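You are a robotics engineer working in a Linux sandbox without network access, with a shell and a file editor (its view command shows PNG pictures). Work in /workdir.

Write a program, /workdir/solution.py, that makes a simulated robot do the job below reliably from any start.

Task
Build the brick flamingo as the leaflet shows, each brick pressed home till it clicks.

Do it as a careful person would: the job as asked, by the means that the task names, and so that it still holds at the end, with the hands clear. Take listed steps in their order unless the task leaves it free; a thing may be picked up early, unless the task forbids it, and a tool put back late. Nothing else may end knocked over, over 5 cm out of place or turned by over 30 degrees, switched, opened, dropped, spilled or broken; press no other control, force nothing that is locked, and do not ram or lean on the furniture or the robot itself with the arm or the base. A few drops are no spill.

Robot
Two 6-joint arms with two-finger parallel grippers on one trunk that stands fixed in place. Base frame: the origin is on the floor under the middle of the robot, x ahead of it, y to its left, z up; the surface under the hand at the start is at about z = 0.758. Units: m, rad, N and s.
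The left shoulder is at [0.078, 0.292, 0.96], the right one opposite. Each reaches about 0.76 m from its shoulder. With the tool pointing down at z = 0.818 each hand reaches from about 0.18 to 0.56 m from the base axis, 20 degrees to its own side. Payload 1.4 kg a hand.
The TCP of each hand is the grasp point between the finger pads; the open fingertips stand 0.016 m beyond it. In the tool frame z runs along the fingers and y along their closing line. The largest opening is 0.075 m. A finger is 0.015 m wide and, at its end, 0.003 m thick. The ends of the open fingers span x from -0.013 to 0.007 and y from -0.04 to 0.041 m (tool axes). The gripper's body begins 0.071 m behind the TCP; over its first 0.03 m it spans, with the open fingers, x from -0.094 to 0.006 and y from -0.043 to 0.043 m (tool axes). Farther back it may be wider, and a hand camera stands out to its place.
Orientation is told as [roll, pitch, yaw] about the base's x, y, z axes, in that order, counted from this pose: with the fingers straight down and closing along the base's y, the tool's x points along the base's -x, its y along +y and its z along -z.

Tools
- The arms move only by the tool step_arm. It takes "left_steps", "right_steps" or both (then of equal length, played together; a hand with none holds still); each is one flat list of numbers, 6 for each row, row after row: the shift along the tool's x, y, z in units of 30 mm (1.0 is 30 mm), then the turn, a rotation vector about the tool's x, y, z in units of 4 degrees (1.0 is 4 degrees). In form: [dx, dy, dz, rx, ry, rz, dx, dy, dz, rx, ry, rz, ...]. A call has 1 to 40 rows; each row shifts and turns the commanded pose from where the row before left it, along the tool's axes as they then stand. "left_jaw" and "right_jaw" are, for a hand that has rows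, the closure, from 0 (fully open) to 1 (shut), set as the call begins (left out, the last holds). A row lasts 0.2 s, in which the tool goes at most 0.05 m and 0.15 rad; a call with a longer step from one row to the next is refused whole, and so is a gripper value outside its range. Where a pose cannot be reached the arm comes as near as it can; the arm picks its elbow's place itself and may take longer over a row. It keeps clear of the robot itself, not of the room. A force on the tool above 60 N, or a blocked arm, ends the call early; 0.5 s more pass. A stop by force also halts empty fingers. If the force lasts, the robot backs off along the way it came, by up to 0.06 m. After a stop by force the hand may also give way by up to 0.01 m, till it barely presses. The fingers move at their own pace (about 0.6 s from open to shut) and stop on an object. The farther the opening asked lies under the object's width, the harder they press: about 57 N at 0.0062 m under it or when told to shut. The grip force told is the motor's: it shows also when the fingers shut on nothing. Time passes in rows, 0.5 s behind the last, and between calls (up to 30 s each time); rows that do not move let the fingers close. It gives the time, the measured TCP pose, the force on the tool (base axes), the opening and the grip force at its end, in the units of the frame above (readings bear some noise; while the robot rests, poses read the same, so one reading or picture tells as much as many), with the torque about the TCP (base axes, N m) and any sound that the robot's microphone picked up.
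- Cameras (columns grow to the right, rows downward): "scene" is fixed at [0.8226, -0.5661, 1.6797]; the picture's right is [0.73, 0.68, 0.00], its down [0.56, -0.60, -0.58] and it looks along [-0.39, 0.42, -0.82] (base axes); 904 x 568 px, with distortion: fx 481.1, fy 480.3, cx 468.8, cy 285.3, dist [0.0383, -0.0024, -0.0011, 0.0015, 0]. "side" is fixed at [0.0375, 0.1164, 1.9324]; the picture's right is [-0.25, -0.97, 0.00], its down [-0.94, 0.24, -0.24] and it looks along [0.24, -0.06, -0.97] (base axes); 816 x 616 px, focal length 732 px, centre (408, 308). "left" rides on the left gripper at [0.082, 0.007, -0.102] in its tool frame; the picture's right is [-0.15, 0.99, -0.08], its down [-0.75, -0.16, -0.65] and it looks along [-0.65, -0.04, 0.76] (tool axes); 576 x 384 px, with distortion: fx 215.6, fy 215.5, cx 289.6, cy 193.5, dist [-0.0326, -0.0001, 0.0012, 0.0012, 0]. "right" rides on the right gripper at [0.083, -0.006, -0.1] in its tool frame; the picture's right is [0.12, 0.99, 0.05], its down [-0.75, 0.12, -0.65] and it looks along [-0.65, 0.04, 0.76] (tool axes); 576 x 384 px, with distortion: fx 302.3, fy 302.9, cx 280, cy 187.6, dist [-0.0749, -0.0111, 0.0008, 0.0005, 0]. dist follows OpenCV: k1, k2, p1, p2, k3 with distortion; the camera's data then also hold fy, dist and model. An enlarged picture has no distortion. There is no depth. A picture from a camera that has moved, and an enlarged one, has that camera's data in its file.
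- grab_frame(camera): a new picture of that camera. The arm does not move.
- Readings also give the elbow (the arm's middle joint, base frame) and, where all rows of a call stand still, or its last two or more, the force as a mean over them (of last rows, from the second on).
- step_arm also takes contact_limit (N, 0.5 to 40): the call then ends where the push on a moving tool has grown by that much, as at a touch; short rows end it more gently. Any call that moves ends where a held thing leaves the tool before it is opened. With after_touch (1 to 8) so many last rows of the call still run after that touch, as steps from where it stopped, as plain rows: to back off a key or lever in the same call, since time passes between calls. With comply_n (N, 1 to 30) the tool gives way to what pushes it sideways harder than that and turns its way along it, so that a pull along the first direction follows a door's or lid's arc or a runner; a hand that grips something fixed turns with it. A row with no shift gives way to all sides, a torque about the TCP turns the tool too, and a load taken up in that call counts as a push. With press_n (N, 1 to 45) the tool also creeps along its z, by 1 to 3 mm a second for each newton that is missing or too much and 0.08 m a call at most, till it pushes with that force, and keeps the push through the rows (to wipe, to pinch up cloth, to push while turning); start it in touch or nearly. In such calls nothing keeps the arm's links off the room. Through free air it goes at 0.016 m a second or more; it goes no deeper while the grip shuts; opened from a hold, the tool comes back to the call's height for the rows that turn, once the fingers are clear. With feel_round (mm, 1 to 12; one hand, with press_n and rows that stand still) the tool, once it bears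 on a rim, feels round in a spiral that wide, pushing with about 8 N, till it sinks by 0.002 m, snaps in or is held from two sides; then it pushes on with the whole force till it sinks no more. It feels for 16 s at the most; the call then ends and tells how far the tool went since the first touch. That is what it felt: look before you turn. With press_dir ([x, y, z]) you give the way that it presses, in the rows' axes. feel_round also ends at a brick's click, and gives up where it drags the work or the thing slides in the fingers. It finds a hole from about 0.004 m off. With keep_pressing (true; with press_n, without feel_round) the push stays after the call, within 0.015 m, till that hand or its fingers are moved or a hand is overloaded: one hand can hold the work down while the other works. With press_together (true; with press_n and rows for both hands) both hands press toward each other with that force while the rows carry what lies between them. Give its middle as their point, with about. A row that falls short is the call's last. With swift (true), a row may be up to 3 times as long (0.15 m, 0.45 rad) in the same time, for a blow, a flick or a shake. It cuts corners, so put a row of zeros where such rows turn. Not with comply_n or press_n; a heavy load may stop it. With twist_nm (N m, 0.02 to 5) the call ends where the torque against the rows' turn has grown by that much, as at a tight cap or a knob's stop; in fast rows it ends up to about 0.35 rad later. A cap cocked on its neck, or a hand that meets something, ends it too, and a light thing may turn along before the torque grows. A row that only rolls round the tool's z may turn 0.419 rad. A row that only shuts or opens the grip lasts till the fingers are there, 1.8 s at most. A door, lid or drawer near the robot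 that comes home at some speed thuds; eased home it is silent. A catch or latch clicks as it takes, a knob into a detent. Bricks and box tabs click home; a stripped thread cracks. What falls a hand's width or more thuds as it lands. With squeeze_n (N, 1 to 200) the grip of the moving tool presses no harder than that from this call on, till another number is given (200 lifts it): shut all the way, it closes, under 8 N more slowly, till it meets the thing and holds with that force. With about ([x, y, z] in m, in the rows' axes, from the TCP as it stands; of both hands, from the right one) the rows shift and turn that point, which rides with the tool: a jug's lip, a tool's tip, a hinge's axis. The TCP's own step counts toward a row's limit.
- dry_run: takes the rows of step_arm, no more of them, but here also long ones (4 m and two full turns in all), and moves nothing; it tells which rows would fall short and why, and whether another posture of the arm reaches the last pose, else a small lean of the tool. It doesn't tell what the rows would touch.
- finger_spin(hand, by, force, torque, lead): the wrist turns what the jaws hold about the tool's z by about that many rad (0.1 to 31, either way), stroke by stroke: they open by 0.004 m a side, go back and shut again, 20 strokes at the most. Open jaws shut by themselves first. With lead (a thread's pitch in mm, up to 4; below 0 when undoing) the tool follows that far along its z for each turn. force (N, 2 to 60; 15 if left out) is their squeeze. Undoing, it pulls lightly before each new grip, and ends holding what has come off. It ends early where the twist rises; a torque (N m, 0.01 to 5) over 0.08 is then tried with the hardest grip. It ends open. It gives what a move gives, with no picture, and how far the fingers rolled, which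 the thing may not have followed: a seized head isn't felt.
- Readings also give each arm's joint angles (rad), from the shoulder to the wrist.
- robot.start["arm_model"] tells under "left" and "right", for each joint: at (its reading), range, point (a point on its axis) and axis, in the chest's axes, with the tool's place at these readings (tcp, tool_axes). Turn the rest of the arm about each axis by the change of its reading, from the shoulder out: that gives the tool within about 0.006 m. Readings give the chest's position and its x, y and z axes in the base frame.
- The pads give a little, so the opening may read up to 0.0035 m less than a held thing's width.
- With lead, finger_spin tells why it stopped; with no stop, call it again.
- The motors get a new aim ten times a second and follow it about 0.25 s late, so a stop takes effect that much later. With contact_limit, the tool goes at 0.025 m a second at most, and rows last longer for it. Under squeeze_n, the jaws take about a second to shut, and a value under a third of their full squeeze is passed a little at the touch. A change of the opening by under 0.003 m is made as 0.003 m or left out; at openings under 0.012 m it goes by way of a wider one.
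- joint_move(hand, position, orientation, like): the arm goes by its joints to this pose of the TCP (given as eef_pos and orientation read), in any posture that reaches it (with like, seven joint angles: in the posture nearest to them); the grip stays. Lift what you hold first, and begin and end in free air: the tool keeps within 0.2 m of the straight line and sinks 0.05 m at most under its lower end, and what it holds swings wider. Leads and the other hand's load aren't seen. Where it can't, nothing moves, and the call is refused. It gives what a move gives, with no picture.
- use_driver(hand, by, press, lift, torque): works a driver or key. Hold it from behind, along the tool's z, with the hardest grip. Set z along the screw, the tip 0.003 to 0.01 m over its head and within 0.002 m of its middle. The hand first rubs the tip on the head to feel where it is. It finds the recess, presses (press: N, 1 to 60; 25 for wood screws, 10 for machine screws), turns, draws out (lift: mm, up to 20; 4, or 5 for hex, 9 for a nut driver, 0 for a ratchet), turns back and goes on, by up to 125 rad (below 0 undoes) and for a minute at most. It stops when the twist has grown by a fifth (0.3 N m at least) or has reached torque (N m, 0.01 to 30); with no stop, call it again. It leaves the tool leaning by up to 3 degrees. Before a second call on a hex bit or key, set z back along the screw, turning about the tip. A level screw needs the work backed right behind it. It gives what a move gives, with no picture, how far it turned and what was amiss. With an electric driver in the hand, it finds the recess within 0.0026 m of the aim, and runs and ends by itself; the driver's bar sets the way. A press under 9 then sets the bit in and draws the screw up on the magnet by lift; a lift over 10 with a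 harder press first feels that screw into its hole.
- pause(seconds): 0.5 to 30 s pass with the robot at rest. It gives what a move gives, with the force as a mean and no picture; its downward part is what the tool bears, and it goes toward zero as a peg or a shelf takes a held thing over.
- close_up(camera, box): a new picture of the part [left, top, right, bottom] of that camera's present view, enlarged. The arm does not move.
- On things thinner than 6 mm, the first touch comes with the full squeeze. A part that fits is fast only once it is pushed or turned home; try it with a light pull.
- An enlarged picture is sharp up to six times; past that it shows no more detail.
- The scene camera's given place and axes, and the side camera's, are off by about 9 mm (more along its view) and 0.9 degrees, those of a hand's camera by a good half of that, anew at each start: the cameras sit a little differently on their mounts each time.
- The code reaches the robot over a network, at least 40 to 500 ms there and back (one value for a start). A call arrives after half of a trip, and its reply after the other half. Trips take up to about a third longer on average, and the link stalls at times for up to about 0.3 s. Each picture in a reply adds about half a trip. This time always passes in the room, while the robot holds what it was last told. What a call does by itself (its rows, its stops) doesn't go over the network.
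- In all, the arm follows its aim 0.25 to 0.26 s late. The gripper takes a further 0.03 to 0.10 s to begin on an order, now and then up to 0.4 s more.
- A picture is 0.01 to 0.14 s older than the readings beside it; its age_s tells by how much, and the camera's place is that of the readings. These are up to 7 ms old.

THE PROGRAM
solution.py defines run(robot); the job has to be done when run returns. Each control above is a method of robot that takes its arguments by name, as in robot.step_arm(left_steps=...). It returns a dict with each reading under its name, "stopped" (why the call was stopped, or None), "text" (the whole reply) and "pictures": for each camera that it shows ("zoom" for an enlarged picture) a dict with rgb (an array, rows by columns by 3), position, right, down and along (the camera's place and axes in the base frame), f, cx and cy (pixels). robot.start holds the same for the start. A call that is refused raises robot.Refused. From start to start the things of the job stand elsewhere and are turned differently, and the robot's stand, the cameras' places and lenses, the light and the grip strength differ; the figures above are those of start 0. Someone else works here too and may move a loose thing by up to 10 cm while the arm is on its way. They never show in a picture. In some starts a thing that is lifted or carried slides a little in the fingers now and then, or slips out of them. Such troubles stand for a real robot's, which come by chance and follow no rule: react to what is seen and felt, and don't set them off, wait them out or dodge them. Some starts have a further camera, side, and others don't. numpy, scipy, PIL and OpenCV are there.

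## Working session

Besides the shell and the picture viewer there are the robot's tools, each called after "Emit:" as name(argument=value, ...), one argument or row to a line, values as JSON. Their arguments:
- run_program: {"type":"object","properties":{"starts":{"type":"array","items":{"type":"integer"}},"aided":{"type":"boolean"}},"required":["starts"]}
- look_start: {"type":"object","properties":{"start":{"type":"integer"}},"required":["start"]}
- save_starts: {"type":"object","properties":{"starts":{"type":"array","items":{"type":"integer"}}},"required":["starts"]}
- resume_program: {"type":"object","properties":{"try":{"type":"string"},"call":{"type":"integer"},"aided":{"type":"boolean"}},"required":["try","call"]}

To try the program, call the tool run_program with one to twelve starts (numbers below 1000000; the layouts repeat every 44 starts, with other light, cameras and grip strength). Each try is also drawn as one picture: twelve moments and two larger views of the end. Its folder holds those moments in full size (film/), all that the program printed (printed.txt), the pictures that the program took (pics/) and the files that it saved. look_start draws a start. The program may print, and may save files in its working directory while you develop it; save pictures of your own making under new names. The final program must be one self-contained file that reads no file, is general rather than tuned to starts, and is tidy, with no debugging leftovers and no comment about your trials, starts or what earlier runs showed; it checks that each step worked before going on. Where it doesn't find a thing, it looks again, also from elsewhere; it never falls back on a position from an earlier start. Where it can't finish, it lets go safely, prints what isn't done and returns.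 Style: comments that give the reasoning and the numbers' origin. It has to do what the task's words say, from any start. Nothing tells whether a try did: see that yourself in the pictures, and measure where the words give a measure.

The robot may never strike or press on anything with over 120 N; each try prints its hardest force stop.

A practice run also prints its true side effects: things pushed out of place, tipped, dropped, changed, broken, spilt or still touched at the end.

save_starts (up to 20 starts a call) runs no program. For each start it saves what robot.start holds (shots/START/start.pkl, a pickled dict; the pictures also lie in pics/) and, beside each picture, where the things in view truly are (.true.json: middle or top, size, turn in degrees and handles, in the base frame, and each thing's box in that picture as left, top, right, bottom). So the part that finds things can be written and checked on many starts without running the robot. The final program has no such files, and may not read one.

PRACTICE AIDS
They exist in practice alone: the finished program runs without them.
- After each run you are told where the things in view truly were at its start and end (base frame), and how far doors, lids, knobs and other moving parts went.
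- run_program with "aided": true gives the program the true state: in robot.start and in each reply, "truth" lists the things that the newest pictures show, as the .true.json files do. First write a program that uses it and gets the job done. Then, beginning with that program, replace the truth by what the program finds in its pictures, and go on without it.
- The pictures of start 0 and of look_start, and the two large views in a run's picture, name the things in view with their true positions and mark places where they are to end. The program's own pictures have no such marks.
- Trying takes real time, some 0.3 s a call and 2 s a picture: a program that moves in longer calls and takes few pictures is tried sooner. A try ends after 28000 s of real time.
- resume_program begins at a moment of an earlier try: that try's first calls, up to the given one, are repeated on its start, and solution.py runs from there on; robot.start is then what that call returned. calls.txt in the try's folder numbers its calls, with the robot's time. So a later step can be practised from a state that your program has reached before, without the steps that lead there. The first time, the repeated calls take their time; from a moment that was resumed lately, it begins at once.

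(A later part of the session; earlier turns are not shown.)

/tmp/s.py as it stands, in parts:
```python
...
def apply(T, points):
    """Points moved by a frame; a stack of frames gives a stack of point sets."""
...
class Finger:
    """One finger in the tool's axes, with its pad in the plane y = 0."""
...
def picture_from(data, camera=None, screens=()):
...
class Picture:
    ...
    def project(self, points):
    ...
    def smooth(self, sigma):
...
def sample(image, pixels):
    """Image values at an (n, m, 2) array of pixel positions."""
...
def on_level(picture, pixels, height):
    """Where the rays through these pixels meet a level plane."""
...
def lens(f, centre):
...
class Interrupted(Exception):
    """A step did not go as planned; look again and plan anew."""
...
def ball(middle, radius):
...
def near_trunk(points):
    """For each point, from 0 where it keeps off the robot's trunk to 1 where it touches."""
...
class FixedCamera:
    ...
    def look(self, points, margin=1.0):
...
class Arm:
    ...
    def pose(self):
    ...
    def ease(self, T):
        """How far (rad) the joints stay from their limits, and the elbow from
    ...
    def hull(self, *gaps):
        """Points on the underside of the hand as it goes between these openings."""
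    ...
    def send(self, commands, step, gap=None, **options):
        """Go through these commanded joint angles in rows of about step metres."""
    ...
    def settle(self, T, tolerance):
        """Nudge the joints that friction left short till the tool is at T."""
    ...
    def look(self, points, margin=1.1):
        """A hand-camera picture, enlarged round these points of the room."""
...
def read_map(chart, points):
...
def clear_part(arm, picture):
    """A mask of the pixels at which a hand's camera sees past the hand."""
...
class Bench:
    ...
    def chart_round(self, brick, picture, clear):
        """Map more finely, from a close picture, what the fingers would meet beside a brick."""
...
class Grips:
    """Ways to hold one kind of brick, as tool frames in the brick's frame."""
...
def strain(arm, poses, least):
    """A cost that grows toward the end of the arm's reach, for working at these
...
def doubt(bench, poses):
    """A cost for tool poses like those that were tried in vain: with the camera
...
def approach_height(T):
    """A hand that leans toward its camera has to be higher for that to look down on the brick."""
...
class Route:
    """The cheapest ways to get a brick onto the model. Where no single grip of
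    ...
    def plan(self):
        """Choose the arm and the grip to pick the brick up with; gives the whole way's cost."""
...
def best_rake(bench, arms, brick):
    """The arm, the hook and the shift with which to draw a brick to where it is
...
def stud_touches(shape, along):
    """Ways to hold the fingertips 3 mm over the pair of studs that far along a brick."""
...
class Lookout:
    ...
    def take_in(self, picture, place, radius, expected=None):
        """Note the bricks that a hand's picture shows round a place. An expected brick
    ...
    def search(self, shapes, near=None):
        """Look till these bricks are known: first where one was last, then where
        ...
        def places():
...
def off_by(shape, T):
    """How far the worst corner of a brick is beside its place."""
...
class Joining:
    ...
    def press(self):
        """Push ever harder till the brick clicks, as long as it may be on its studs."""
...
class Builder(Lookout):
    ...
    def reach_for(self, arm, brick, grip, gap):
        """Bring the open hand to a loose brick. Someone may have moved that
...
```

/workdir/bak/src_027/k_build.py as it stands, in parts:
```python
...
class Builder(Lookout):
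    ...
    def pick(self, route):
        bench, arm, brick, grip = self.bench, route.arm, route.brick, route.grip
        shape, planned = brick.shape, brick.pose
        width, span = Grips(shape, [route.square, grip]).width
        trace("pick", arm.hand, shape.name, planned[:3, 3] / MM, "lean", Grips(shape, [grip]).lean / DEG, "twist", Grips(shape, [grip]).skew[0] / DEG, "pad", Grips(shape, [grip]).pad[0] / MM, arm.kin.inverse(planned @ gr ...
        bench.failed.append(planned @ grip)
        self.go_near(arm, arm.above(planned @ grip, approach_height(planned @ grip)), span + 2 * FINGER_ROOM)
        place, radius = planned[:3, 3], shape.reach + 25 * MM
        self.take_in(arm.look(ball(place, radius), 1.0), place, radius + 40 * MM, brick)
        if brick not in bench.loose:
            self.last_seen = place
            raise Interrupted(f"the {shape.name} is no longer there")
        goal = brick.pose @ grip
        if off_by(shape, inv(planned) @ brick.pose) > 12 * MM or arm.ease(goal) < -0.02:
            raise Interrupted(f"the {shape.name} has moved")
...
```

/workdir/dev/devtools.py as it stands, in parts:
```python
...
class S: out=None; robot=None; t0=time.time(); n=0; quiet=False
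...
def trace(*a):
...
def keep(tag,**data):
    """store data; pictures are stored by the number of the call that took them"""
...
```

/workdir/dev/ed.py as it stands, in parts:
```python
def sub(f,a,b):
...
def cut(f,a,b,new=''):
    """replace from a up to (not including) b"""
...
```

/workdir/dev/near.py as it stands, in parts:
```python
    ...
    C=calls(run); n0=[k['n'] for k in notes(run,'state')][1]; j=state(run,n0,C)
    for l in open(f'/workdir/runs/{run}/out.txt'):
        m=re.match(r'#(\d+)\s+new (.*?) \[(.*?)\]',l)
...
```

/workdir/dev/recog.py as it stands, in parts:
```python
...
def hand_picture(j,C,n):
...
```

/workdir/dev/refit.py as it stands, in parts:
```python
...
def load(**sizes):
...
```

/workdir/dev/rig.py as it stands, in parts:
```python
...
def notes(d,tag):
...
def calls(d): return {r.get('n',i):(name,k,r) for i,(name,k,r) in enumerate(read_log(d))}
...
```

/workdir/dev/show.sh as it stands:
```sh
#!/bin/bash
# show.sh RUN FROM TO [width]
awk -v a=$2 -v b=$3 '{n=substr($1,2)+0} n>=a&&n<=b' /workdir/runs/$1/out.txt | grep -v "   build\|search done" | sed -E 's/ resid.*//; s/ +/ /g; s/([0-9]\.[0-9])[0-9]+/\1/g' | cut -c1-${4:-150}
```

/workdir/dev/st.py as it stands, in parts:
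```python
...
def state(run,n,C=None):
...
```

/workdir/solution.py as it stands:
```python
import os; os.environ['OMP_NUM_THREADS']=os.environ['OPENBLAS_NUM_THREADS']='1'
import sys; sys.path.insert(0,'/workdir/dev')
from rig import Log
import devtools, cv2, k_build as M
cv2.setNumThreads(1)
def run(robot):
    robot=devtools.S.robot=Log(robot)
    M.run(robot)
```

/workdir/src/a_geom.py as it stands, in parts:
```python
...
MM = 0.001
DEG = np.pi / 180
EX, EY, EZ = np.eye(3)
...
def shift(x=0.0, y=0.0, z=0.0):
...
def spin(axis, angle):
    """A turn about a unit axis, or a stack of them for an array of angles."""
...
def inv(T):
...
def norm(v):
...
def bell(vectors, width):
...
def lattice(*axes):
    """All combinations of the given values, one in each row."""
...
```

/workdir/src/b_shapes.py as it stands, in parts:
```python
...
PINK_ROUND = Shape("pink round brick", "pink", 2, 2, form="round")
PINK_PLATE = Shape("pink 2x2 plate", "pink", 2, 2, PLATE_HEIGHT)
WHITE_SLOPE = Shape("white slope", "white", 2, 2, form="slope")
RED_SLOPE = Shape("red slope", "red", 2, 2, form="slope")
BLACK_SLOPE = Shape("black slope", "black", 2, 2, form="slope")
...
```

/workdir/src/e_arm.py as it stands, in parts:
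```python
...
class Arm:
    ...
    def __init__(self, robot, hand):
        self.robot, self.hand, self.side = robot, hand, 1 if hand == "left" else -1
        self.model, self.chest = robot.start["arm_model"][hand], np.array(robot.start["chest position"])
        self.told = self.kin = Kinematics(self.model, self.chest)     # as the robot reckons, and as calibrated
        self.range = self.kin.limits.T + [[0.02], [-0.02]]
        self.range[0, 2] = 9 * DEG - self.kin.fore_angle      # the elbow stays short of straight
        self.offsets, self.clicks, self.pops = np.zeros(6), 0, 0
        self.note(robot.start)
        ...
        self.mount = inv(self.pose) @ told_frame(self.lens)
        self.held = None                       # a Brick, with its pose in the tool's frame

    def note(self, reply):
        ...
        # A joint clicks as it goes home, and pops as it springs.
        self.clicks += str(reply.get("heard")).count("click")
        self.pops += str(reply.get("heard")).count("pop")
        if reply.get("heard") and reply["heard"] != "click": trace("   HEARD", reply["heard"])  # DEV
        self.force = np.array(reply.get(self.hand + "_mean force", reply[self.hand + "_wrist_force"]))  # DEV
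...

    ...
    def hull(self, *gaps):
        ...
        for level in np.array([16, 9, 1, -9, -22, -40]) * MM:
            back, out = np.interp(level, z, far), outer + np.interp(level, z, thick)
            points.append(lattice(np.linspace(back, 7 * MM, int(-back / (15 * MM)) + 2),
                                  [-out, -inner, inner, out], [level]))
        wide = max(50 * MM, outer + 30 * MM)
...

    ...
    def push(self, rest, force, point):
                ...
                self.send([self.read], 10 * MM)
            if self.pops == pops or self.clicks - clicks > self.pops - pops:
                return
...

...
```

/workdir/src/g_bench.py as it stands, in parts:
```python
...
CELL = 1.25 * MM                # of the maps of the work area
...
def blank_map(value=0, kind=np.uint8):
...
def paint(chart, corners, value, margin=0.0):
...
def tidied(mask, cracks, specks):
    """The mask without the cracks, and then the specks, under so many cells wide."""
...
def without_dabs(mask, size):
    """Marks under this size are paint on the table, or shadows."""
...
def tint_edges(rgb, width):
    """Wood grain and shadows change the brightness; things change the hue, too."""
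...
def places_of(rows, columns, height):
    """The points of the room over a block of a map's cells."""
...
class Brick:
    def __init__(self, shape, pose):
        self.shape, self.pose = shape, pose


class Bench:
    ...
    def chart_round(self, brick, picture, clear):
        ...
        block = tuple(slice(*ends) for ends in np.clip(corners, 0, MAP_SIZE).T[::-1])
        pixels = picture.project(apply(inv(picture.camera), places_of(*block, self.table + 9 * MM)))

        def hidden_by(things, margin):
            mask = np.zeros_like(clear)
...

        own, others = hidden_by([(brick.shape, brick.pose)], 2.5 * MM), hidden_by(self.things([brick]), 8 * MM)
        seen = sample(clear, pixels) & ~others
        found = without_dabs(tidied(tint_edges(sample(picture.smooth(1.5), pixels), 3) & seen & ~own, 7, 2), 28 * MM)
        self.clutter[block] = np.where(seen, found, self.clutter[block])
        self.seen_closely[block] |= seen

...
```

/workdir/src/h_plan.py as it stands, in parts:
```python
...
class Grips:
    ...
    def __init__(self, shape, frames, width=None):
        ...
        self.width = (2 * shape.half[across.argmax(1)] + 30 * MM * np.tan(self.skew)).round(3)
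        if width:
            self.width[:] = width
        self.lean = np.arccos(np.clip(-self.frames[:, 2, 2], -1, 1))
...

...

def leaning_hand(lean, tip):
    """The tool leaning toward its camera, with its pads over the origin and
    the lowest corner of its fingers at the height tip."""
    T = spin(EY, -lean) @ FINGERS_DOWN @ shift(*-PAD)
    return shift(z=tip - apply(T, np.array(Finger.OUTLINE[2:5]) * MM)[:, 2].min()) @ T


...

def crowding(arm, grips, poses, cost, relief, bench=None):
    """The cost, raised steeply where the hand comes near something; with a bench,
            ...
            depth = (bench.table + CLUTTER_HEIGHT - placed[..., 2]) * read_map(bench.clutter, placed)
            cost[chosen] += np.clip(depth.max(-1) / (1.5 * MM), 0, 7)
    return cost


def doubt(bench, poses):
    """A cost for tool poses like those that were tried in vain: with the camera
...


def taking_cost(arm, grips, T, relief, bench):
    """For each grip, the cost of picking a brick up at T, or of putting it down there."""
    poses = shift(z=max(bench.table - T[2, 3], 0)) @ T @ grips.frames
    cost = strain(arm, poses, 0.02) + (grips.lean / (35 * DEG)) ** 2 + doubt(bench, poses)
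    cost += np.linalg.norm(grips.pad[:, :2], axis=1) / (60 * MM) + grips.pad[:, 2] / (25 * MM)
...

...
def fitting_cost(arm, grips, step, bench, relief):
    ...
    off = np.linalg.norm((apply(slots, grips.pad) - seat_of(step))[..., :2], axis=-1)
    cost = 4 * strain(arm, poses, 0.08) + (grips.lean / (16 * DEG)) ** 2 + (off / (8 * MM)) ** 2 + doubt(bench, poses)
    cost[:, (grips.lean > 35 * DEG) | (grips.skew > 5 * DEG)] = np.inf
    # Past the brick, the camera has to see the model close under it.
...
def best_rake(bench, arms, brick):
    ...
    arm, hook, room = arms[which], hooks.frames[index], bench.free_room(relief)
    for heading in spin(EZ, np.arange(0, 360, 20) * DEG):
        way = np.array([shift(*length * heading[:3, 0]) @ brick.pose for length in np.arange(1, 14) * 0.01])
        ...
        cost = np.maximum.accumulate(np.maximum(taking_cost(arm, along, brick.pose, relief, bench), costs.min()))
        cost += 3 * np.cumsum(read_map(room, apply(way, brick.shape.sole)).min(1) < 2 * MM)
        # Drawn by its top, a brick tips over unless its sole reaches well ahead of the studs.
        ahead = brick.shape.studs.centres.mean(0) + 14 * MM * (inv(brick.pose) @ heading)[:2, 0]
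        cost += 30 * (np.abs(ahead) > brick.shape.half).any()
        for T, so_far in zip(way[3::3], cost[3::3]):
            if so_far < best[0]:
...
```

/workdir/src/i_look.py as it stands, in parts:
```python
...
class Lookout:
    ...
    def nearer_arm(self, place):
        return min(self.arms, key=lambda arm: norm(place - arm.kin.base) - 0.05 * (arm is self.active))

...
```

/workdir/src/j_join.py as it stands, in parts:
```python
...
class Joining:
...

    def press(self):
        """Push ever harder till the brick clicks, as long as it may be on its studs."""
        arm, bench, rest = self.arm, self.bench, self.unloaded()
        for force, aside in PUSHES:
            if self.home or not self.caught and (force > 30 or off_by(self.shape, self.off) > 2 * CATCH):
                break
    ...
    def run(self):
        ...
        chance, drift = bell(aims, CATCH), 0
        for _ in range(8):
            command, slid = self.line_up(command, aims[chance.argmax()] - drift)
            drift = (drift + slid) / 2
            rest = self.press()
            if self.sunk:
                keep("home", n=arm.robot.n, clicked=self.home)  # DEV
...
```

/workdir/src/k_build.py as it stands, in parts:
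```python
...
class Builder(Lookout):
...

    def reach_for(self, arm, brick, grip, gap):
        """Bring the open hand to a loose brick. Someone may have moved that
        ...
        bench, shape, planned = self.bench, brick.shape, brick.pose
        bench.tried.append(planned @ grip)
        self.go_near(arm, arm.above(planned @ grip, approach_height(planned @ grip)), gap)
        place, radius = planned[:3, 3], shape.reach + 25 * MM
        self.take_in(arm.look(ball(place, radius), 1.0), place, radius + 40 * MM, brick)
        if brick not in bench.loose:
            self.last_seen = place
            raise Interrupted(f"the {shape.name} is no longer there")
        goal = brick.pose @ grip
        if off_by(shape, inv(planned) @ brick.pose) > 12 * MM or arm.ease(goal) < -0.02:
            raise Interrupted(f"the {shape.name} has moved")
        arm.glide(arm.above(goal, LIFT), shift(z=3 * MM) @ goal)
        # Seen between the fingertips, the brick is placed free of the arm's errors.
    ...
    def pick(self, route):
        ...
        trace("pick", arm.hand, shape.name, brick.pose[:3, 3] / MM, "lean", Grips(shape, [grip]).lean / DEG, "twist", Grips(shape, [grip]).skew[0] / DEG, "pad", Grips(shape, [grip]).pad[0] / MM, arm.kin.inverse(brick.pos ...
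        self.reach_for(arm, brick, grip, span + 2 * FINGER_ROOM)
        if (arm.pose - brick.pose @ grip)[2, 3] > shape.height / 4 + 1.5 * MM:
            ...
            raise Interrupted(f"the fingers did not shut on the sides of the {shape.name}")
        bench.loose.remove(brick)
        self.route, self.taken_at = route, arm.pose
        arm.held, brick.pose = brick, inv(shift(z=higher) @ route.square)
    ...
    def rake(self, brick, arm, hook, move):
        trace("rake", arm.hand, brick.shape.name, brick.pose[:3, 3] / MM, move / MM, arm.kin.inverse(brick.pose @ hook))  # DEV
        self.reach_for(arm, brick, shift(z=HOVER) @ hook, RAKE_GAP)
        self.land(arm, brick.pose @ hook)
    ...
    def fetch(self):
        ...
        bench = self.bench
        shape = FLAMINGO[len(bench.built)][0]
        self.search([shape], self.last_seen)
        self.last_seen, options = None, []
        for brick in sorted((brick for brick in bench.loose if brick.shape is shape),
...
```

```bash
cd /workdir && dev/show.sh 042_start151 756 951 150 | grep -a -A1 "landed\|press\|INTERR\|attach\|seating" | grep -v "^--\|hover\|landed$" | cut -c1-70; python3 dev/pics.py /tmp/p.png 042_start151:707 042_start151:737 042_start151:707r 042_start151:693;  cat > /tmp/c.py <<'E'
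import sys; sys.path.insert(0,'/workdir/dev')
from st import *
devtools.S.quiet=True
for run in ('041_start135','041_start139','041_start140','042_start147'):
    n=[k['n'] for k in notes(run,'state')][-1]
    j=state(run,n); B=j.bench; B.built=FLAMINGO; B.tried=[]; B.loose=[]
    step=10; shape,slot=FLAMINGO[step]; along=shape.studs.centres[0,0]
    relief=B.relief(parts=B.built[:step]+B.built[step+1:]); g=stud_touches(shape,along)
    for arm in j.arms:
        P=B.plate@slot@g.frames; s=strain(arm,P,.08); h=arm.hull(11*MM,30*MM); pl=apply(P,h); lack=read_map(relief,pl)-pl[...,2]
        k=np.where(np.isfinite(s),lack.max(1),9).argmin()
        print(run,arm.hand,np.isfinite(s).sum(),k,lack[k].max().round(4),h[lack[k].argmax()].round(3), 'free best',lack.max(1).argmin(),lack.max(1).min().round(4),arm.ease(P[lack.max(1).argmin()]).round(2))
E
python3 /tmp/c.py
```

```text
#785 measure 0.8 0.7 off [0.4 0.0 4.4 -0.1 -0.1 0.2] slip [0.0 -0.0 0.
#786 press 12 
#787 measure 0.8 0.8 off [0.4 0.0 4.3 -0.0 -0.2 0.2] slip [-0.0 0.0 0.
#788 press 26 
#789 measure 0.8 0.8 off [0.5 0.3 4.2 0.2 -0.1 -0.0] slip [0.0 -0.0 0.
#811 measure 0.8 0.8 off [0.1 -1.1 5.2 0.1 -0.0 0.4] slip [-0.0 0.0 0.
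#812 press 12 
#813 measure 0.8 0.8 off [0.5 0.0 4.4 0.1 -0.2 0.2] slip [0.0 -0.0 0.0
#814 press 26 
#815 measure 0.8 0.8 off [0.5 0.2 4.3 0.4 -0.0 0.1] slip [0.0 -0.0 0.0
#831 measure 0.8 0.8 off [0.2 -0.0 5.2 -0.2 -0.1 0.2] slip [0.0 -0.0 0
#832 press 12 
#833 measure 0.8 0.8 off [0.4 0.0 5.0 -0.2 -0.1 0.1] slip [-0.0 0.0 0.
#834 press 26 
#835 measure 0.8 0.8 off [0.7 0.2 4.7 0.0 0.0 0.0] slip [0.0 -0.0 0.0]
#853 measure 0.7 0.8 off [1.4 0.6 5.1 -0.0 -0.1 0.1] slip [0.0 -0.0 0.
#854 press 12 click
#855 measure 0.7 0.8 off [1.1 -0.0 4.6 -1.5 -0.5 0.3] slip [0.0 -0.0 0
#856 press 26 
#857 measure 0.7 0.8 off [1.1 -0.0 4.5 -1.4 -0.4 0.2] slip [-0.0 0.0 -
#883 measure 0.8 0.8 off [-0.0 -0.4 5.1 -0.2 -0.0 0.0] slip [-0.0 0.0 
#884 press 12 
#885 measure 0.8 0.8 off [0.2 -0.2 4.9 -0.1 0.0 -0.0] slip [0.0 -0.0 0
#887 press 26 
#888 measure 0.8 0.8 off [0.4 0.1 4.0 0.8 0.5 -0.0] slip [-0.0 0.0 0.0
#890 INTERRUPTED the black slope did not go onto its studs
#891 -- state, built 13 t 2627 cpu 130
#895 landed [3.4 -1.3 -1.4 0.1 -0.7 -0.5]
#899 left brick 0.9 [0.7 1.8 0.2 0.1 -0.4 0.1]
#913 attach left black slope [-0.6 0.5 -0.2 -0.3 -0.0 -0.9] lean 1.2
#915 hold 0.8 [0.0 0.0 0.0 -0.0 -0.1 0.1] 30.6
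#924 measure 0.8 0.8 off [0.4 -0.2 4.0 0.0 -0.1 0.0] slip [0.0 -0.0 -0
#925 press 12 click
#926 measure 0.8 0.8 off [0.3 -0.3 2.9 -1.1 -0.7 0.4] slip [-0.0 0.0 -
#927 press 26 
#928 measure 0.8 0.8 off [0.3 -0.3 2.6 -1.4 -0.5 0.5] slip [-0.0 0.0 -
#929 press 40 
#930 measure 0.7 0.8 off [0.2 -0.2 1.7 -0.8 -0.4 0.4] slip [0.0 -0.0 -
#931 press 40 
#932 measure 0.8 0.8 off [0.3 -0.2 1.5 -0.8 -0.2 0.2] slip [0.0 -0.0 -
#933 press 40 
#934 measure 0.8 0.8 off [0.3 -0.1 1.4 -0.8 -0.1 0.2] slip [0.0 0.0 -0
#935 press 47 
#936 measure 0.9 0.8 off [0.3 -0.0 1.3 -0.5 -0.0 0.2] slip [-0.0 0.0 -
#941 seating 0.7 (0.7 0.9 0.9 0.9 0.9 0.8 0.7) 0.8
#943 top seen 0.7 1 [-0.6 0.0 0.3 1.3 -0.1 -0.4]
#949 top press 26 1 [-3.8 1.7 3.9 -0.3 0.2 -0.3]
#951 seating 0 (0.8 0.7 0.5 0.3 0.3 0.3 0.3) 0.9
#951 BUILT 14
041_start135 left 9 14 0.0195 [ 0.01 -0.01 -0.02] free best 11 -0.0222 0.06
041_start135 right 0 0 0.0551 [ 0.01 -0.01  0.02] free best 11 -0.0222 -0.09
041_start139 left 21 14 0.0195 [ 0.01 -0.01 -0.02] free best 7 -0.0222 -0.24
041_start139 right 3 39 0.0419 [-0.01 -0.01  0.01] free best 7 -0.0222 -0.23
041_start140 left 9 39 0.0419 [-0.01 -0.01  0.01] free best 7 -0.0222 -0.22
041_start140 right 21 14 0.0195 [ 0.01 -0.01 -0.02] free best 7 -0.0222 -0.15
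042_start147 left 0 0 0.0551 [ 0.01 -0.01  0.02] free best 8 -0.0222 -0.09
042_start147 right 16 14 0.0195 [ 0.01 -0.01 -0.02] free best 8 -0.0222 -0.17
```

View /tmp/p.png

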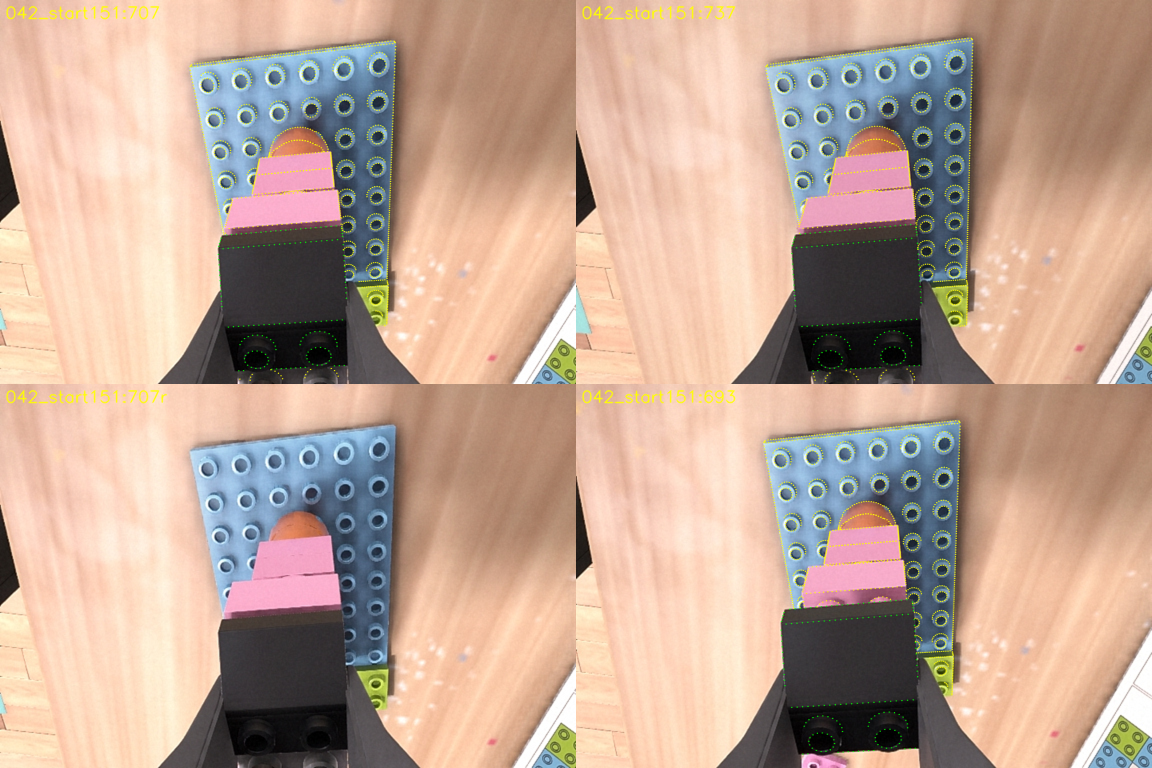

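```bash
cd /workdir && cat dev/ed.py | head -20 && cat > /tmp/e.py <<'E'
import sys; sys.path.insert(0,'/workdir/dev')
from ed import *
# hull: a point midway in each finger's sweep
sub('e','''            back, out = np.interp(level, z, far), outer + np.interp(level, z, thick)
            points.append(lattice(np.linspace(back, 7 * MM, int(-back / (15 * MM)) + 2),
                                  [-out, -inner, inner, out], [level]))''','''            back, across = np.interp(level, z, far), np.linspace(inner, outer + np.interp(level, z, thick), 2 + (level > 0))
            points.append(lattice(np.linspace(back, 7 * MM, int(-back / (15 * MM)) + 2), [*-across, *across], [level]))''')
sub('e','''        self.held = None                       # a Brick''','''        self.glare = np.mean(picture_from(self.lens).legible < 1)     # the share of its picture that is burnt out
        self.held = None                       # a Brick''')
sub('e','''        self.offsets, self.clicks, self.pops = np.zeros(6), 0, 0''','''        self.offsets, self.sounds = np.zeros(6), []''')
sub('e','''        self.clicks += str(reply.get("heard")).count("click")
        self.pops += str(reply.get("heard")).count("pop")
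''','''        self.sounds += re.findall("click|pop", str(reply.get("heard")))
        self.clicks, self.pops = self.sounds.count("click"), self.sounds.count("pop")
''')
sub('e','''            if self.pops == pops or self.clicks - clicks > self.pops - pops:''','''            if self.pops == pops or self.clicks - clicks > self.pops - pops and self.sounds[-1] == "click":''')
cut('g','''        pixels = picture.project(apply(inv(picture.camera), places_of(*block, self.table + 9 * MM)))''','''        def hidden_by(things, margin):''','''        ahead = apply(inv(picture.camera), places_of(*block, brick.pose[2, 3] + 10 * MM))
        pixels, cell = picture.project(ahead), CELL * picture.f / ahead[..., 2].mean()

''')
cut('g','''        seen = sample(clear, pixels) & ~others
''','''        self.clutter[block] = np.where(seen, found''','''        seen = sample(clear, pixels) & ~others & ~own
        found = without_dabs(tidied(tint_edges(sample(picture.smooth(cell / 2), pixels), 3) & seen, 7, 2), 28 * MM)
        seen |= paint(blank_map(), apply(brick.pose, brick.shape.corners), 1, 2.5 * MM)[block]
''')
sub('h','''        if width:
            self.width[:] = width''','''        if width:                                                      # the fingers don't take it by its sides
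            self.width[:], self.skew[:] = width, 0''')
sub('h','''def leaning_hand(lean, tip):''','''def tip_height(T):
    """The height of the fingers' lowest corner at a tool pose."""
    return apply(T, np.array(Finger.OUTLINE[2:5]) * MM)[:, 2].min()


def leaning_hand(lean, tip):''')
sub('h','''    """The tool leaning toward its camera, with its pads over the origin and
    the lowest corner of its fingers at the height tip."""''','''    """The tool leaning toward its camera, with its pads over the origin and its tips at this height."""''')
sub('h','''    return shift(z=tip - apply(T, np.array(Finger.OUTLINE[2:5]) * MM)[:, 2].min()) @ T''','''    return shift(z=tip - tip_height(T)) @ T''')
sub('h','''            cost[chosen] += np.clip(depth.max(-1) / (1.5 * MM), 0, 7)''','''            # Fingers that come askew can't feel a rim in time, and would turn the tray by it.
            cost[chosen] += np.clip(depth.max(-1) / (1.5 * MM), 0, 7) * (1 + grips.skew[chosen] / (12 * DEG))''')
cut('h','def doubt(bench, poses):','def taking_cost','''def doubt(arm, shape, poses, bench):
    """A cost for a hand whose camera is dazzled, above all by a white brick; and for tool poses like
    those tried in vain: with the camera on the same side, or the fingers at the same places."""
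    return arm.glare * (20 if shape.colour == "white" else 4) + sum(
        3 * bell((poses - tried)[..., :3, 3], 30 * MM)
        * (bell((poses - tried)[..., :3, 0], 0.4) + bell(np.cross(poses[..., :3, 1], tried[:3, 1]), 0.4))
        for tried in bench.tried)


''')
sub('h','(35 * DEG)) ** 2 + doubt(bench, poses)','(35 * DEG)) ** 2 + doubt(arm, grips.shape, poses, bench)')
sub('h','''(off / (8 * MM)) ** 2 + doubt(bench, poses)''','''(off / (8 * MM)) ** 2
    cost += doubt(arm, shape, poses, bench)''')
sub('h','''    for heading in spin(EZ, np.arange(0, 360, 20) * DEG):''','''    for heading in spin(EZ, np.arange(0, 360, 15) * DEG):''')
sub('h','''        cost += 3 * np.cumsum(read_map(room, apply(way, brick.shape.sole)).min(1) < 2 * MM)
''','''        # The brick may graze things, but not shove one along by more than 3 cm.
        soles = apply(way, 0.85 * brick.shape.sole)
        cost += 3 * np.cumsum(read_map(room, soles).min(1) == 0)
        cost[3:][np.cumsum(read_map(bench.clutter, soles).any(1))[:-3] > 0] = np.inf
''')
sub('h','zip(way[3::3], cost[3::3])','zip(way[2::3], cost[2::3])')
sub('i','''norm(place - arm.kin.base) - 0.05 * (arm is self.active))''','''norm(place - arm.kin.base) - 0.05 * (arm is self.active) + 0.5 * arm.glare)''')
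sub('k','''        shape = FLAMINGO[len(bench.built)][0]
        self.search([shape], self.last_seen)
''','''        shape, *later = (shape for shape, _ in FLAMINGO[len(bench.built):])
        # A brick that went missing may lie in the way, so it is sought even if a like one is at hand.
        self.search([shape] + later * (self.last_seen is not None), self.last_seen)
''')
sub('j','''    def press(self):
        """Push ever harder till the brick clicks, as long as it may be on its studs."""''','''    def press(self, trial=30):
        """Push ever harder till the brick clicks; past the trial force only once it is on its studs."""''')
sub('j','(force > 30 or off_by','(force > trial or off_by')
sub('j','''        for _ in range(8):
            command, slid''','''        for landing in range(8):
            command, slid''')
sub('j','''            rest = self.press()
            if self.sunk:''','''            # A brick that sits true and still stays up, time and again, is a tight one.
            rest = self.press(42 if landing > 1 and off_by(self.shape, self.off) < CATCH else 30)
            if self.sunk:''')
E
python3 /tmp/e.py; head -20 src/a_geom.py; sed -n '/def chart_round/,/def take_stock/p' src/g_bench.py; sed -n '/^def restore/,/^def /p;/^def checkpoint/,/^def /p' dev/devtools.py
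```

```text
def sub(f,a,b):
    f='/workdir/src/'+[x for x in __import__('os').listdir('/workdir/src') if x.startswith(f+'_') and x.endswith('.py')][0]
    s=open(f).read(); assert s.count(a)==1,(f,a,s.count(a)); open(f,'w').write(s.replace(a,b))

def cut(f,a,b,new=''):
    """replace from a up to (not including) b"""
    import glob
    f=glob.glob(f'/workdir/src/{f}_*.py')[0]; s=open(f).read(); assert s.count(a)==1,(a,s.count(a)); i=s.index(a); j=s.index(b,i) if b else len(s); open(f,'w').write(s[:i]+new+s[j:]); return s[i:j]
import contextlib
import itertools

import cv2
import numpy as np
from scipy import optimize
from scipy.spatial import ConvexHull
from scipy.spatial.transform import Rotation

MM = 0.001
DEG = np.pi / 180
EX, EY, EZ = np.eye(3)
from devtools import trace, keep, mmdeg, checkpoint  # DEV


# ----------------------------------------------------------------------------
# Rigid frames (4 x 4 matrices)
# ----------------------------------------------------------------------------

def frame(rotation=None, position=(0, 0, 0)):
    def chart_round(self, brick, picture, clear):
        """Map more finely, from a close picture, what the fingers would meet beside a brick."""
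        corners = cells_of(brick.pose[:3, 3] + np.outer([-1, 1], brick.shape.reach + 32 * MM))
        block = tuple(slice(*ends) for ends in np.clip(corners, 0, MAP_SIZE).T[::-1])
        ahead = apply(inv(picture.camera), places_of(*block, brick.pose[2, 3] + 10 * MM))
        pixels, cell = picture.project(ahead), CELL * picture.f / ahead[..., 2].mean()

        def hidden_by(things, margin):
            mask = np.zeros_like(clear)
            for shape, T in things:
                outline = picture.project(np.vstack(shape.solids(inv(picture.camera) @ T))).clip(-9999, 9999)
                cv2.fillConvexPoly(mask, cv2.convexHull(np.int32(outline)), 1)
            return cv2.dilate(sample(mask, pixels), np.ones((2 * round(margin / CELL) + 1,) * 2))

        own, others = hidden_by([(brick.shape, brick.pose)], 2.5 * MM), hidden_by(self.things([brick]), 8 * MM)
        seen = sample(clear, pixels) & ~others & ~own
        found = without_dabs(tidied(tint_edges(sample(picture.smooth(cell / 2), pixels), 3) & seen, 7, 2), 28 * MM)
        seen |= paint(blank_map(), apply(brick.pose, brick.shape.corners), 1, 2.5 * MM)[block]
        self.clutter[block] = np.where(seen, found, self.clutter[block])
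        self.seen_closely[block] |= seen

    def take_stock(self):
def checkpoint(job):
    if S.robot is None: return
    b=io.BytesIO(); P(b).dump(job.__dict__); keep('state',n=S.robot.n,blob=zlib.compress(b.getvalue(),1)); trace('-- state, built',len(job.bench.built)-1,'t',time.time()-S.t0,'cpu',time.process_time())
def restore(run,n,cls):
def restore(run,n,cls):
    from rig import notes
    blob=[k['blob'] for k in notes(run,'state') if k['n']==n or n is None][-1]
    job=cls.__new__(cls); job.__dict__.update(U(io.BytesIO(zlib.decompress(blob))).load())
    if hasattr(job.bench,'failed'): job.bench.tried=job.bench.failed
    if not hasattr(job.bench,'seen_closely'): job.bench.seen_closely=job.bench.clutter*0
    for a in job.arms: a.pops=getattr(a,'pops',0)
    return job
```

```bash
cd /workdir && cat > /tmp/e.py <<'E'
import sys; sys.path.insert(0,'/workdir/dev')
from ed import *
sub('a','import itertools\n','import itertools\nimport re\n')
sub('g','''        self.shape, self.pose = shape, pose
''','''        self.shape, self.pose = shape, pose
        self.approached = False                # whether its sides have been seen from between the fingers
''')
cut('k','''    def reach_for(self, arm, brick, grip, gap):''','''        bench.tried.append(planned @ grip)''','''    def reach_for(self, arm, brick, grip, span):
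        """Bring the open hand to a loose brick. Someone may have moved that
        meanwhile, so it is looked at from above and again from close by."""
        bench, shape, planned = self.bench, brick.shape, brick.pose

        def hindrance(T):
            return cluttered(bench, apply(T @ grip, arm.hull(*sweep(span))))

        foreseen = hindrance(planned)
''')
sub('k','approach_height(planned @ grip)), gap)','approach_height(planned @ grip)), span + 2 * FINGER_ROOM)')
sub('k','''        self.take_in(arm.look(ball(place, radius), 1.0), place, radius + 40 * MM, brick)
''','''        picture = arm.look(ball(place, radius), 1.0)
        self.take_in(picture, place, radius + 40 * MM, brick)
''')
sub('k','''        goal = brick.pose @ grip
        if off_by(shape, inv(planned) @ brick.pose) > 12 * MM or arm.ease(goal) < -0.02:
            raise Interrupted(f"the {shape.name} has moved")
''','''        goal, first, brick.approached = brick.pose @ grip, not brick.approached, True
        bench.chart_round(brick, picture, clear_part(arm, picture))
        keep("approach", n=arm.robot.n, before=foreseen, after=hindrance(brick.pose))  # DEV
        if off_by(shape, inv(planned) @ brick.pose) > 12 * MM or arm.ease(goal) < -0.02 \\
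                or first and hindrance(brick.pose) > foreseen + 2:
            trace("   hindrance", foreseen, hindrance(brick.pose))  # DEV
            if first:
                bench.tried.pop()
            raise Interrupted(f"the {shape.name} lies otherwise than was thought")
''')
sub('k','''self.reach_for(arm, brick, shift(z=HOVER) @ hook, RAKE_GAP)''','''self.reach_for(arm, brick, shift(z=HOVER) @ hook, RAKE_GAP - 2 * FINGER_ROOM)''')
cut('k','''        self.reach_for(arm, brick, grip, span + 2 * FINGER_ROOM)''','''        bench.loose.remove(brick)
        self.route''','''        self.reach_for(arm, brick, grip, span)
        # The fingers shut gently at first: a tray whose rim they squeezed along with the brick
        # would swing round. Where they meet one, they try again, up to 2.7 mm under the brick's top.
        most = max(shape.height - 2.7 * MM - tip_height(route.square), 0)
        for higher in np.linspace(0, most, int(most / (2 * MM)) + 1):
            if higher:
                arm.grip(span + 2 * FINGER_ROOM)
                arm.settle(shift(z=higher) @ brick.pose @ grip, 0.8 * MM)
            elif (arm.pose - brick.pose @ grip)[2, 3] > shape.height / 4 + 1.5 * MM:
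                break                            # they have come down on something
            arm.send([arm.read] * 5, 10 * MM, gap=0, squeeze_n=2)
            trace("   gently", arm.gap / MM, (arm.pose - brick.pose @ grip)[:3, 3] / MM)  # DEV
            if arm.gap < span + 4 * MM:
                arm.grip(0)
                break
        if not width - 4 * MM < arm.gap < width + 3.5 * MM:
            bench.tried += [arm.pose] * 2        # a touch leaves less doubt than a picture
            raise Interrupted(f"the fingers did not shut on the sides of the {shape.name}")
''')
cut('h','def crowding(arm','def doubt(','''def sweep(width):
    """The openings that the fingers go through to take something, with room for the arm's error."""
    return width - 2 * MM, width + 2 * FINGER_ROOM + 3 * MM


def cluttered(bench, points):
    """A cost for points of the hand that dip into clutter; a limited one, as that may be mere paint."""
    depth = (bench.table + CLUTTER_HEIGHT - points[..., 2]) * read_map(bench.clutter, points)
    return np.clip(depth.max(-1) / (1.5 * MM), 0, 7)


def crowding(arm, grips, poses, cost, relief, bench=None):
    """The cost, raised steeply where the hand comes near something; with a bench, for its clutter too."""
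    # Beside a thin plate the fingertips have to go down between the studs.
    margin = 4.5 * MM if grips.shape.height == BRICK_HEIGHT else -2.5 * MM
    for width in np.unique(grips.width):
        chosen = np.isfinite(cost) & (grips.width == width)
        placed = apply(poses[chosen], arm.hull(*sweep(width)))
        lack = np.maximum(margin + read_map(relief, placed) - placed[..., 2], 9 * MM * near_trunk(placed)).max(-1)
        cost[chosen] += np.where(lack < 8 * MM, (lack / (1.7 * MM)) ** 2, np.inf)
        if bench:            # fingers that come askew can't feel a rim in time, and would turn the tray by it
            cost[chosen] += cluttered(bench, placed) * (1 + grips.skew[chosen] / (12 * DEG))
    return cost


''')
s=open('/workdir/dev/devtools.py').read()
s=s.replace("    for a in job.arms: a.pops=getattr(a,'pops',0)\n","""    for a in job.arms:
        a.pops=getattr(a,'pops',0); a.sounds=getattr(a,'sounds',['click']*a.clicks+['pop']*a.pops)
        if not hasattr(a,'glare'): a.glare=float((np.asarray(a.lens['rgb']).min(2)>243).mean()) if np.ndim(a.lens.get('rgb'))==3 else 0
    for b in job.bench.loose+[a.held for a in job.arms if a.held]: b.approached=getattr(b,'approached',False)
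""")
open('/workdir/dev/devtools.py','w').write(s)
E
python3 /tmp/e.py; head -5 dev/devtools.py; cat > dev/approach.py <<'E'
"""replay first approaches: how does the clutter cost change with the approach picture"""
import sys,re,glob,os; sys.path.insert(0,'/workdir/dev')
from recog import *
devtools.S.quiet=True
out=[]
for run in sys.argv[1:]:
    C=calls(run); L=open(f'/workdir/runs/{run}/out.txt').read().split('\n'); states={k['n'] for k in notes(run,'state')}
    for i,l in enumerate(L):
        m=re.match(r'#(\d+) pick (\w+) (.*?) \[(.*?)\].*twist (\S+) .*\[(.*?)\]$',l)
        if not m or int(m.group(1)) not in states: continue
        a=[x for x in L[i:i+4] if ' again ' in x]
        if not a: continue
        n=int(a[0].split()[0][1:]); j=state(run,int(m.group(1)),C); B=j.bench
        b=min(B.loose,key=lambda b:norm(b.pose[:3,3]-np.array(m.group(4).split(),float)*MM)); arm={a.hand:a for a in j.arms}[m.group(2)]
        r=Route(B,j.arms,b)
        if not np.isfinite(r.plan()) or r.arm is not arm: continue
        grip=r.grip; span=Grips(b.shape,[grip]).width[0]
        h=lambda: cluttered(B,apply(b.pose@grip,arm.hull(*sweep(span))))
        before=h(); pic=hand_picture(j,C,n); j.take_in(pic,b.pose[:3,3],b.shape.reach+.065,b)
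        if b not in B.loose: continue
        B.chart_round(b,pic,clear_part(arm,pic)); after=h()
        px=lattice(np.arange(pic.size[1]),np.arange(pic.size[0]))[:,::-1]
        mask=read_map(B.clutter,on_level(pic,px,b.pose[2,3]+.01)).reshape(pic.size[::-1])
        im=np.ascontiguousarray(np.uint8(pic.rgb[...,::-1])); cv2.drawContours(im,cv2.findContours(np.uint8(mask),cv2.RETR_LIST,cv2.CHAIN_APPROX_SIMPLE)[0],-1,(0,0,255),2)
        H=apply(b.pose@grip,arm.hull(*sweep(span))[:12]); H[:,2]=b.pose[2,3]+.01
        for p in pic.project(apply(inv(pic.camera),H)): cv2.circle(im,tuple(np.int32(p)),4,(0,255,0),-1)
        im=cv2.resize(im,(384,256),interpolation=cv2.INTER_AREA); cv2.putText(im,f'{run[9:]}:{n} {before:.1f} {after:.1f}',(5,18),0,.55,(0,255,255),1,cv2.LINE_AA)
        out.append((run,n,before,after,mask.mean(),im))
    print(run,[(o[1],round(o[2],1),round(o[3],1)) for o in out if o[0]==run and max(o[2:4])>0],flush=True)
    pickle.dump(out,open('/tmp/approach.pkl','wb'))
E
timeout 570 python3 dev/approach.py 042_start149 042_start153 042_start150 042_start148 042_start156 041_start137
```

```text
"""tracing used only by lines marked DEV"""
import pickle, time, numpy as np, cv2
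np.set_printoptions(precision=2,suppress=True,linewidth=200)
class S: out=None; robot=None; t0=time.time(); n=0; quiet=False
def fmt(a):
042_start149 [(374, np.float64(-0.0), np.float64(4.3)), (445, np.float64(-0.0), np.float64(6.6)), (486, np.float64(-0.0), np.float64(6.9)), (528, np.float64(0.3), np.float64(-0.0)), (547, np.float64(-0.0), np.float64(7.0))]
042_start153 [(496, np.float64(-0.0), np.float64(5.6)), (821, np.float64(3.6), np.float64(2.4)), (984, np.float64(0.8), np.float64(-0.0)), (1017, np.float64(7.0), np.float64(7.0)), (1027, np.float64(7.0), np.float64(7.0)), (1037, np.float64(7.0), np.float64(7.0)), (1053, np.float64(7.0), np.float64(6.4)), (1069, np.float64(7.0), np.float64(7.0))]
042_start150 []
042_start148 [(260, np.float64(0.3), np.float64(3.3)), (307, np.float64(-0.0), np.float64(2.8)), (387, np.float64(-0.0), np.float64(1.8)), (657, np.float64(0.3), np.float64(1.6))]
042_start156 [(206, np.float64(2.4), np.float64(-0.0)), (631, np.float64(-0.0), np.float64(4.2))]
041_start137 [(349, np.float64(2.5), np.float64(-0.0))]
```

```bash
cd /workdir && python3 - <<'E'
import pickle,cv2,numpy as np
o=pickle.load(open('/tmp/approach.pkl','rb')); print(len(o))
o=[x for x in o if not (x[0].endswith('153') and x[1]>1020) and x[1] not in (486,547)]
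a=sorted(o,key=lambda x:-(x[3]+10*x[4]))[:20]
cv2.imwrite('/tmp/p.png',np.vstack([np.hstack([x[5] for x in a[i:i+4]]) for i in range(0,20,4)]))
E
```

```text
106
```

View /tmp/p.png

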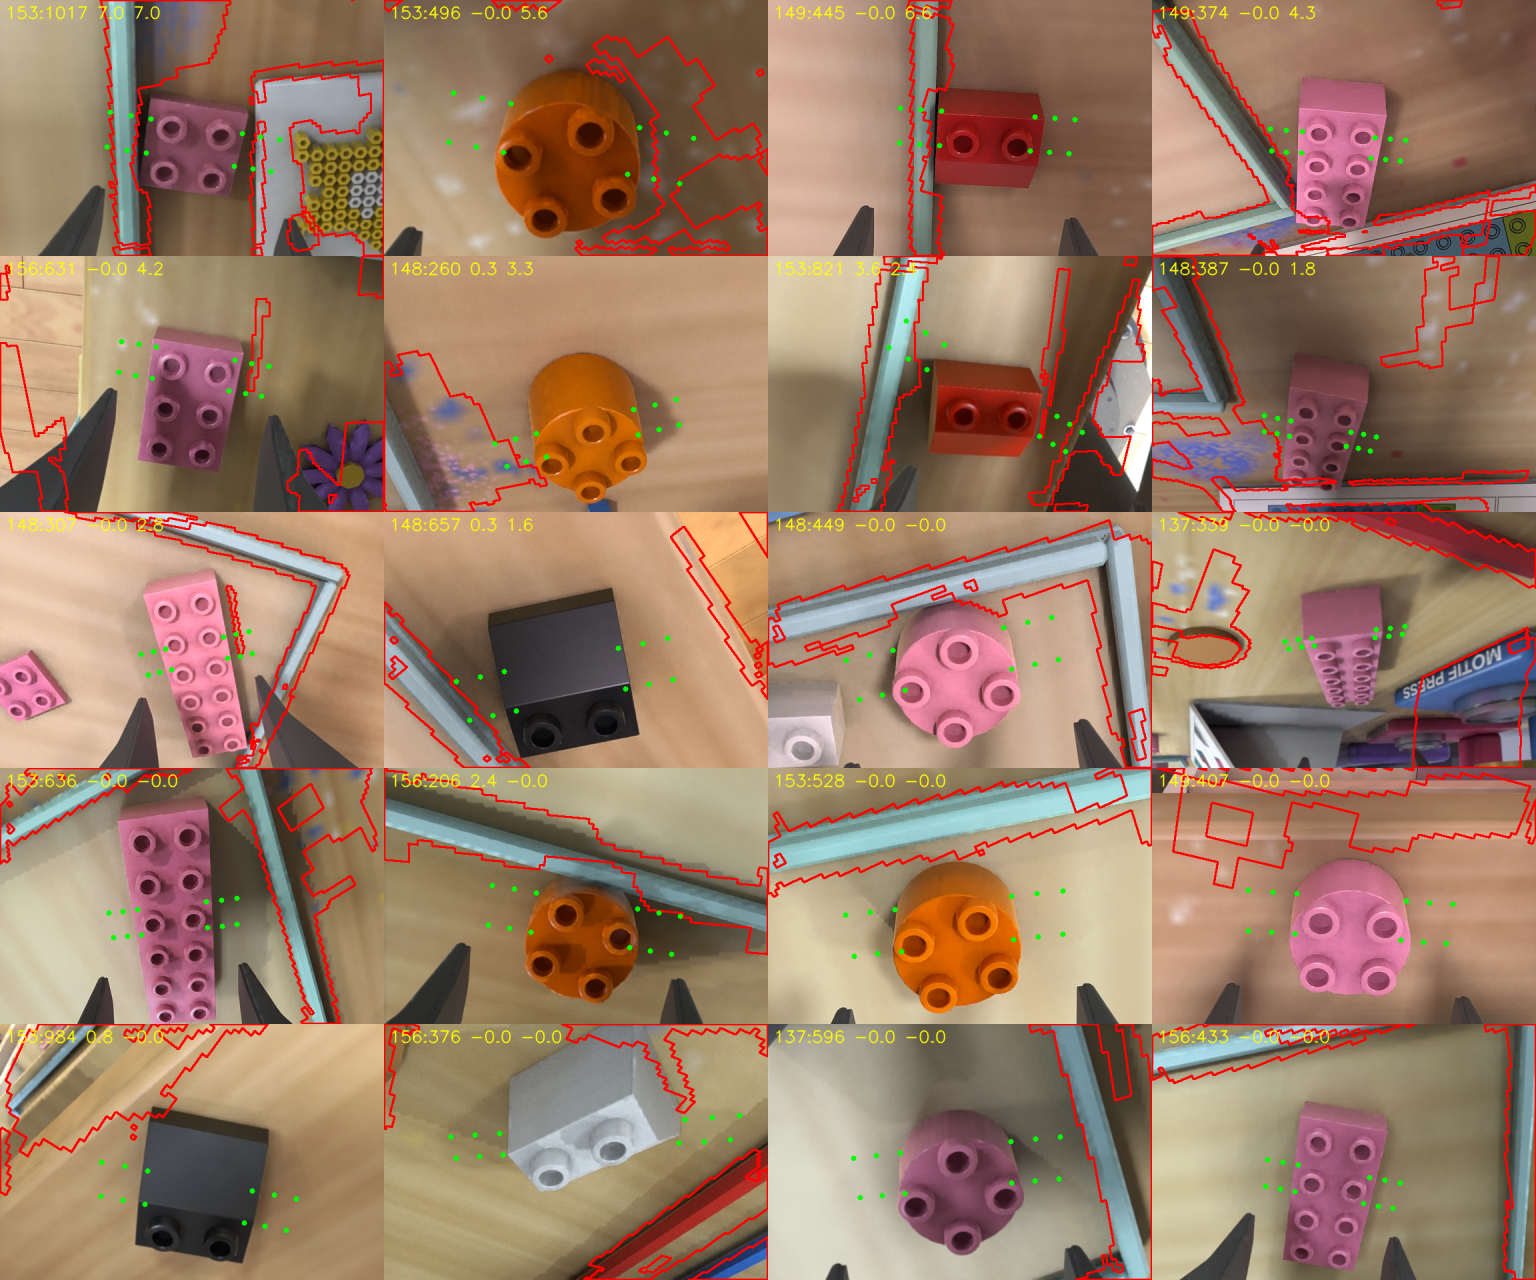

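```bash
cd /workdir && python3 - <<'E'
import sys; sys.path.insert(0,'/workdir/dev')
from ed import *
sub('g','& seen, 7, 2), 28 * MM)','& seen, 7, 3), 28 * MM)')
from recog import *
import time
devtools.S.quiet=True
for run,n0,n,name in (('042_start153',1015,1017,'pink 2x2 plate'),('042_start149',443,445,'red slope')):
    C=calls(run); j=state(run,n0,C); B=j.bench; b=[b for b in B.loose if b.shape.name==name][0]; arm=j.arms[1]
    pic=hand_picture(j,C,n); j.take_in(pic,b.pose[:3,3],b.shape.reach+.065,b); B.chart_round(b,pic,clear_part(arm,pic))
    for k in range(3):
        r=Route(B,j.arms,b); t=time.time(); c=r.plan(); g=Grips(b.shape,[r.grip]); rk=best_rake(B,j.arms,b)
        print(run,k,round(c,1),r.arm.hand,'lean',g.lean/DEG,'skew',g.skew/DEG,'tip',tip_height(r.square)/MM,'axis',(b.pose@r.grip)[:2,1],'rake',rk and rk[2]/MM,round(time.time()-t,1))
        B.tried+=[b.pose@r.grip]*3
E
dev/use.sh; cp -r src bak/src_043
```

```text
042_start153 0 8.7 right lean [10.] skew [0.] tip 1.4999999999999978 axis [ 0.93 -0.36] rake None 0.1
042_start153 1 15.1 right lean [45.] skew [0.] tip 1.5000000000000013 axis [0.36 0.93] rake None 0.3
042_start153 2 20.8 right lean [30.] skew [0.] tip 1.4999999999999978 axis [-0.93  0.36] rake None 0.3
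042_start149 0 3.7 right lean [0.] skew [0.] tip 12.0 axis [-0.24  0.97] rake None 0.1
042_start149 1 17.7 left lean [20.] skew [0.] tip 12.0 axis [ 0.24 -0.97] rake [51.96 30.    0.  ] 1.1
042_start149 2 21.6 left lean [45.] skew [28.02] tip 11.999999999999996 axis [0.24 0.97] rake [51.96 30.    0.  ] 1.2
```

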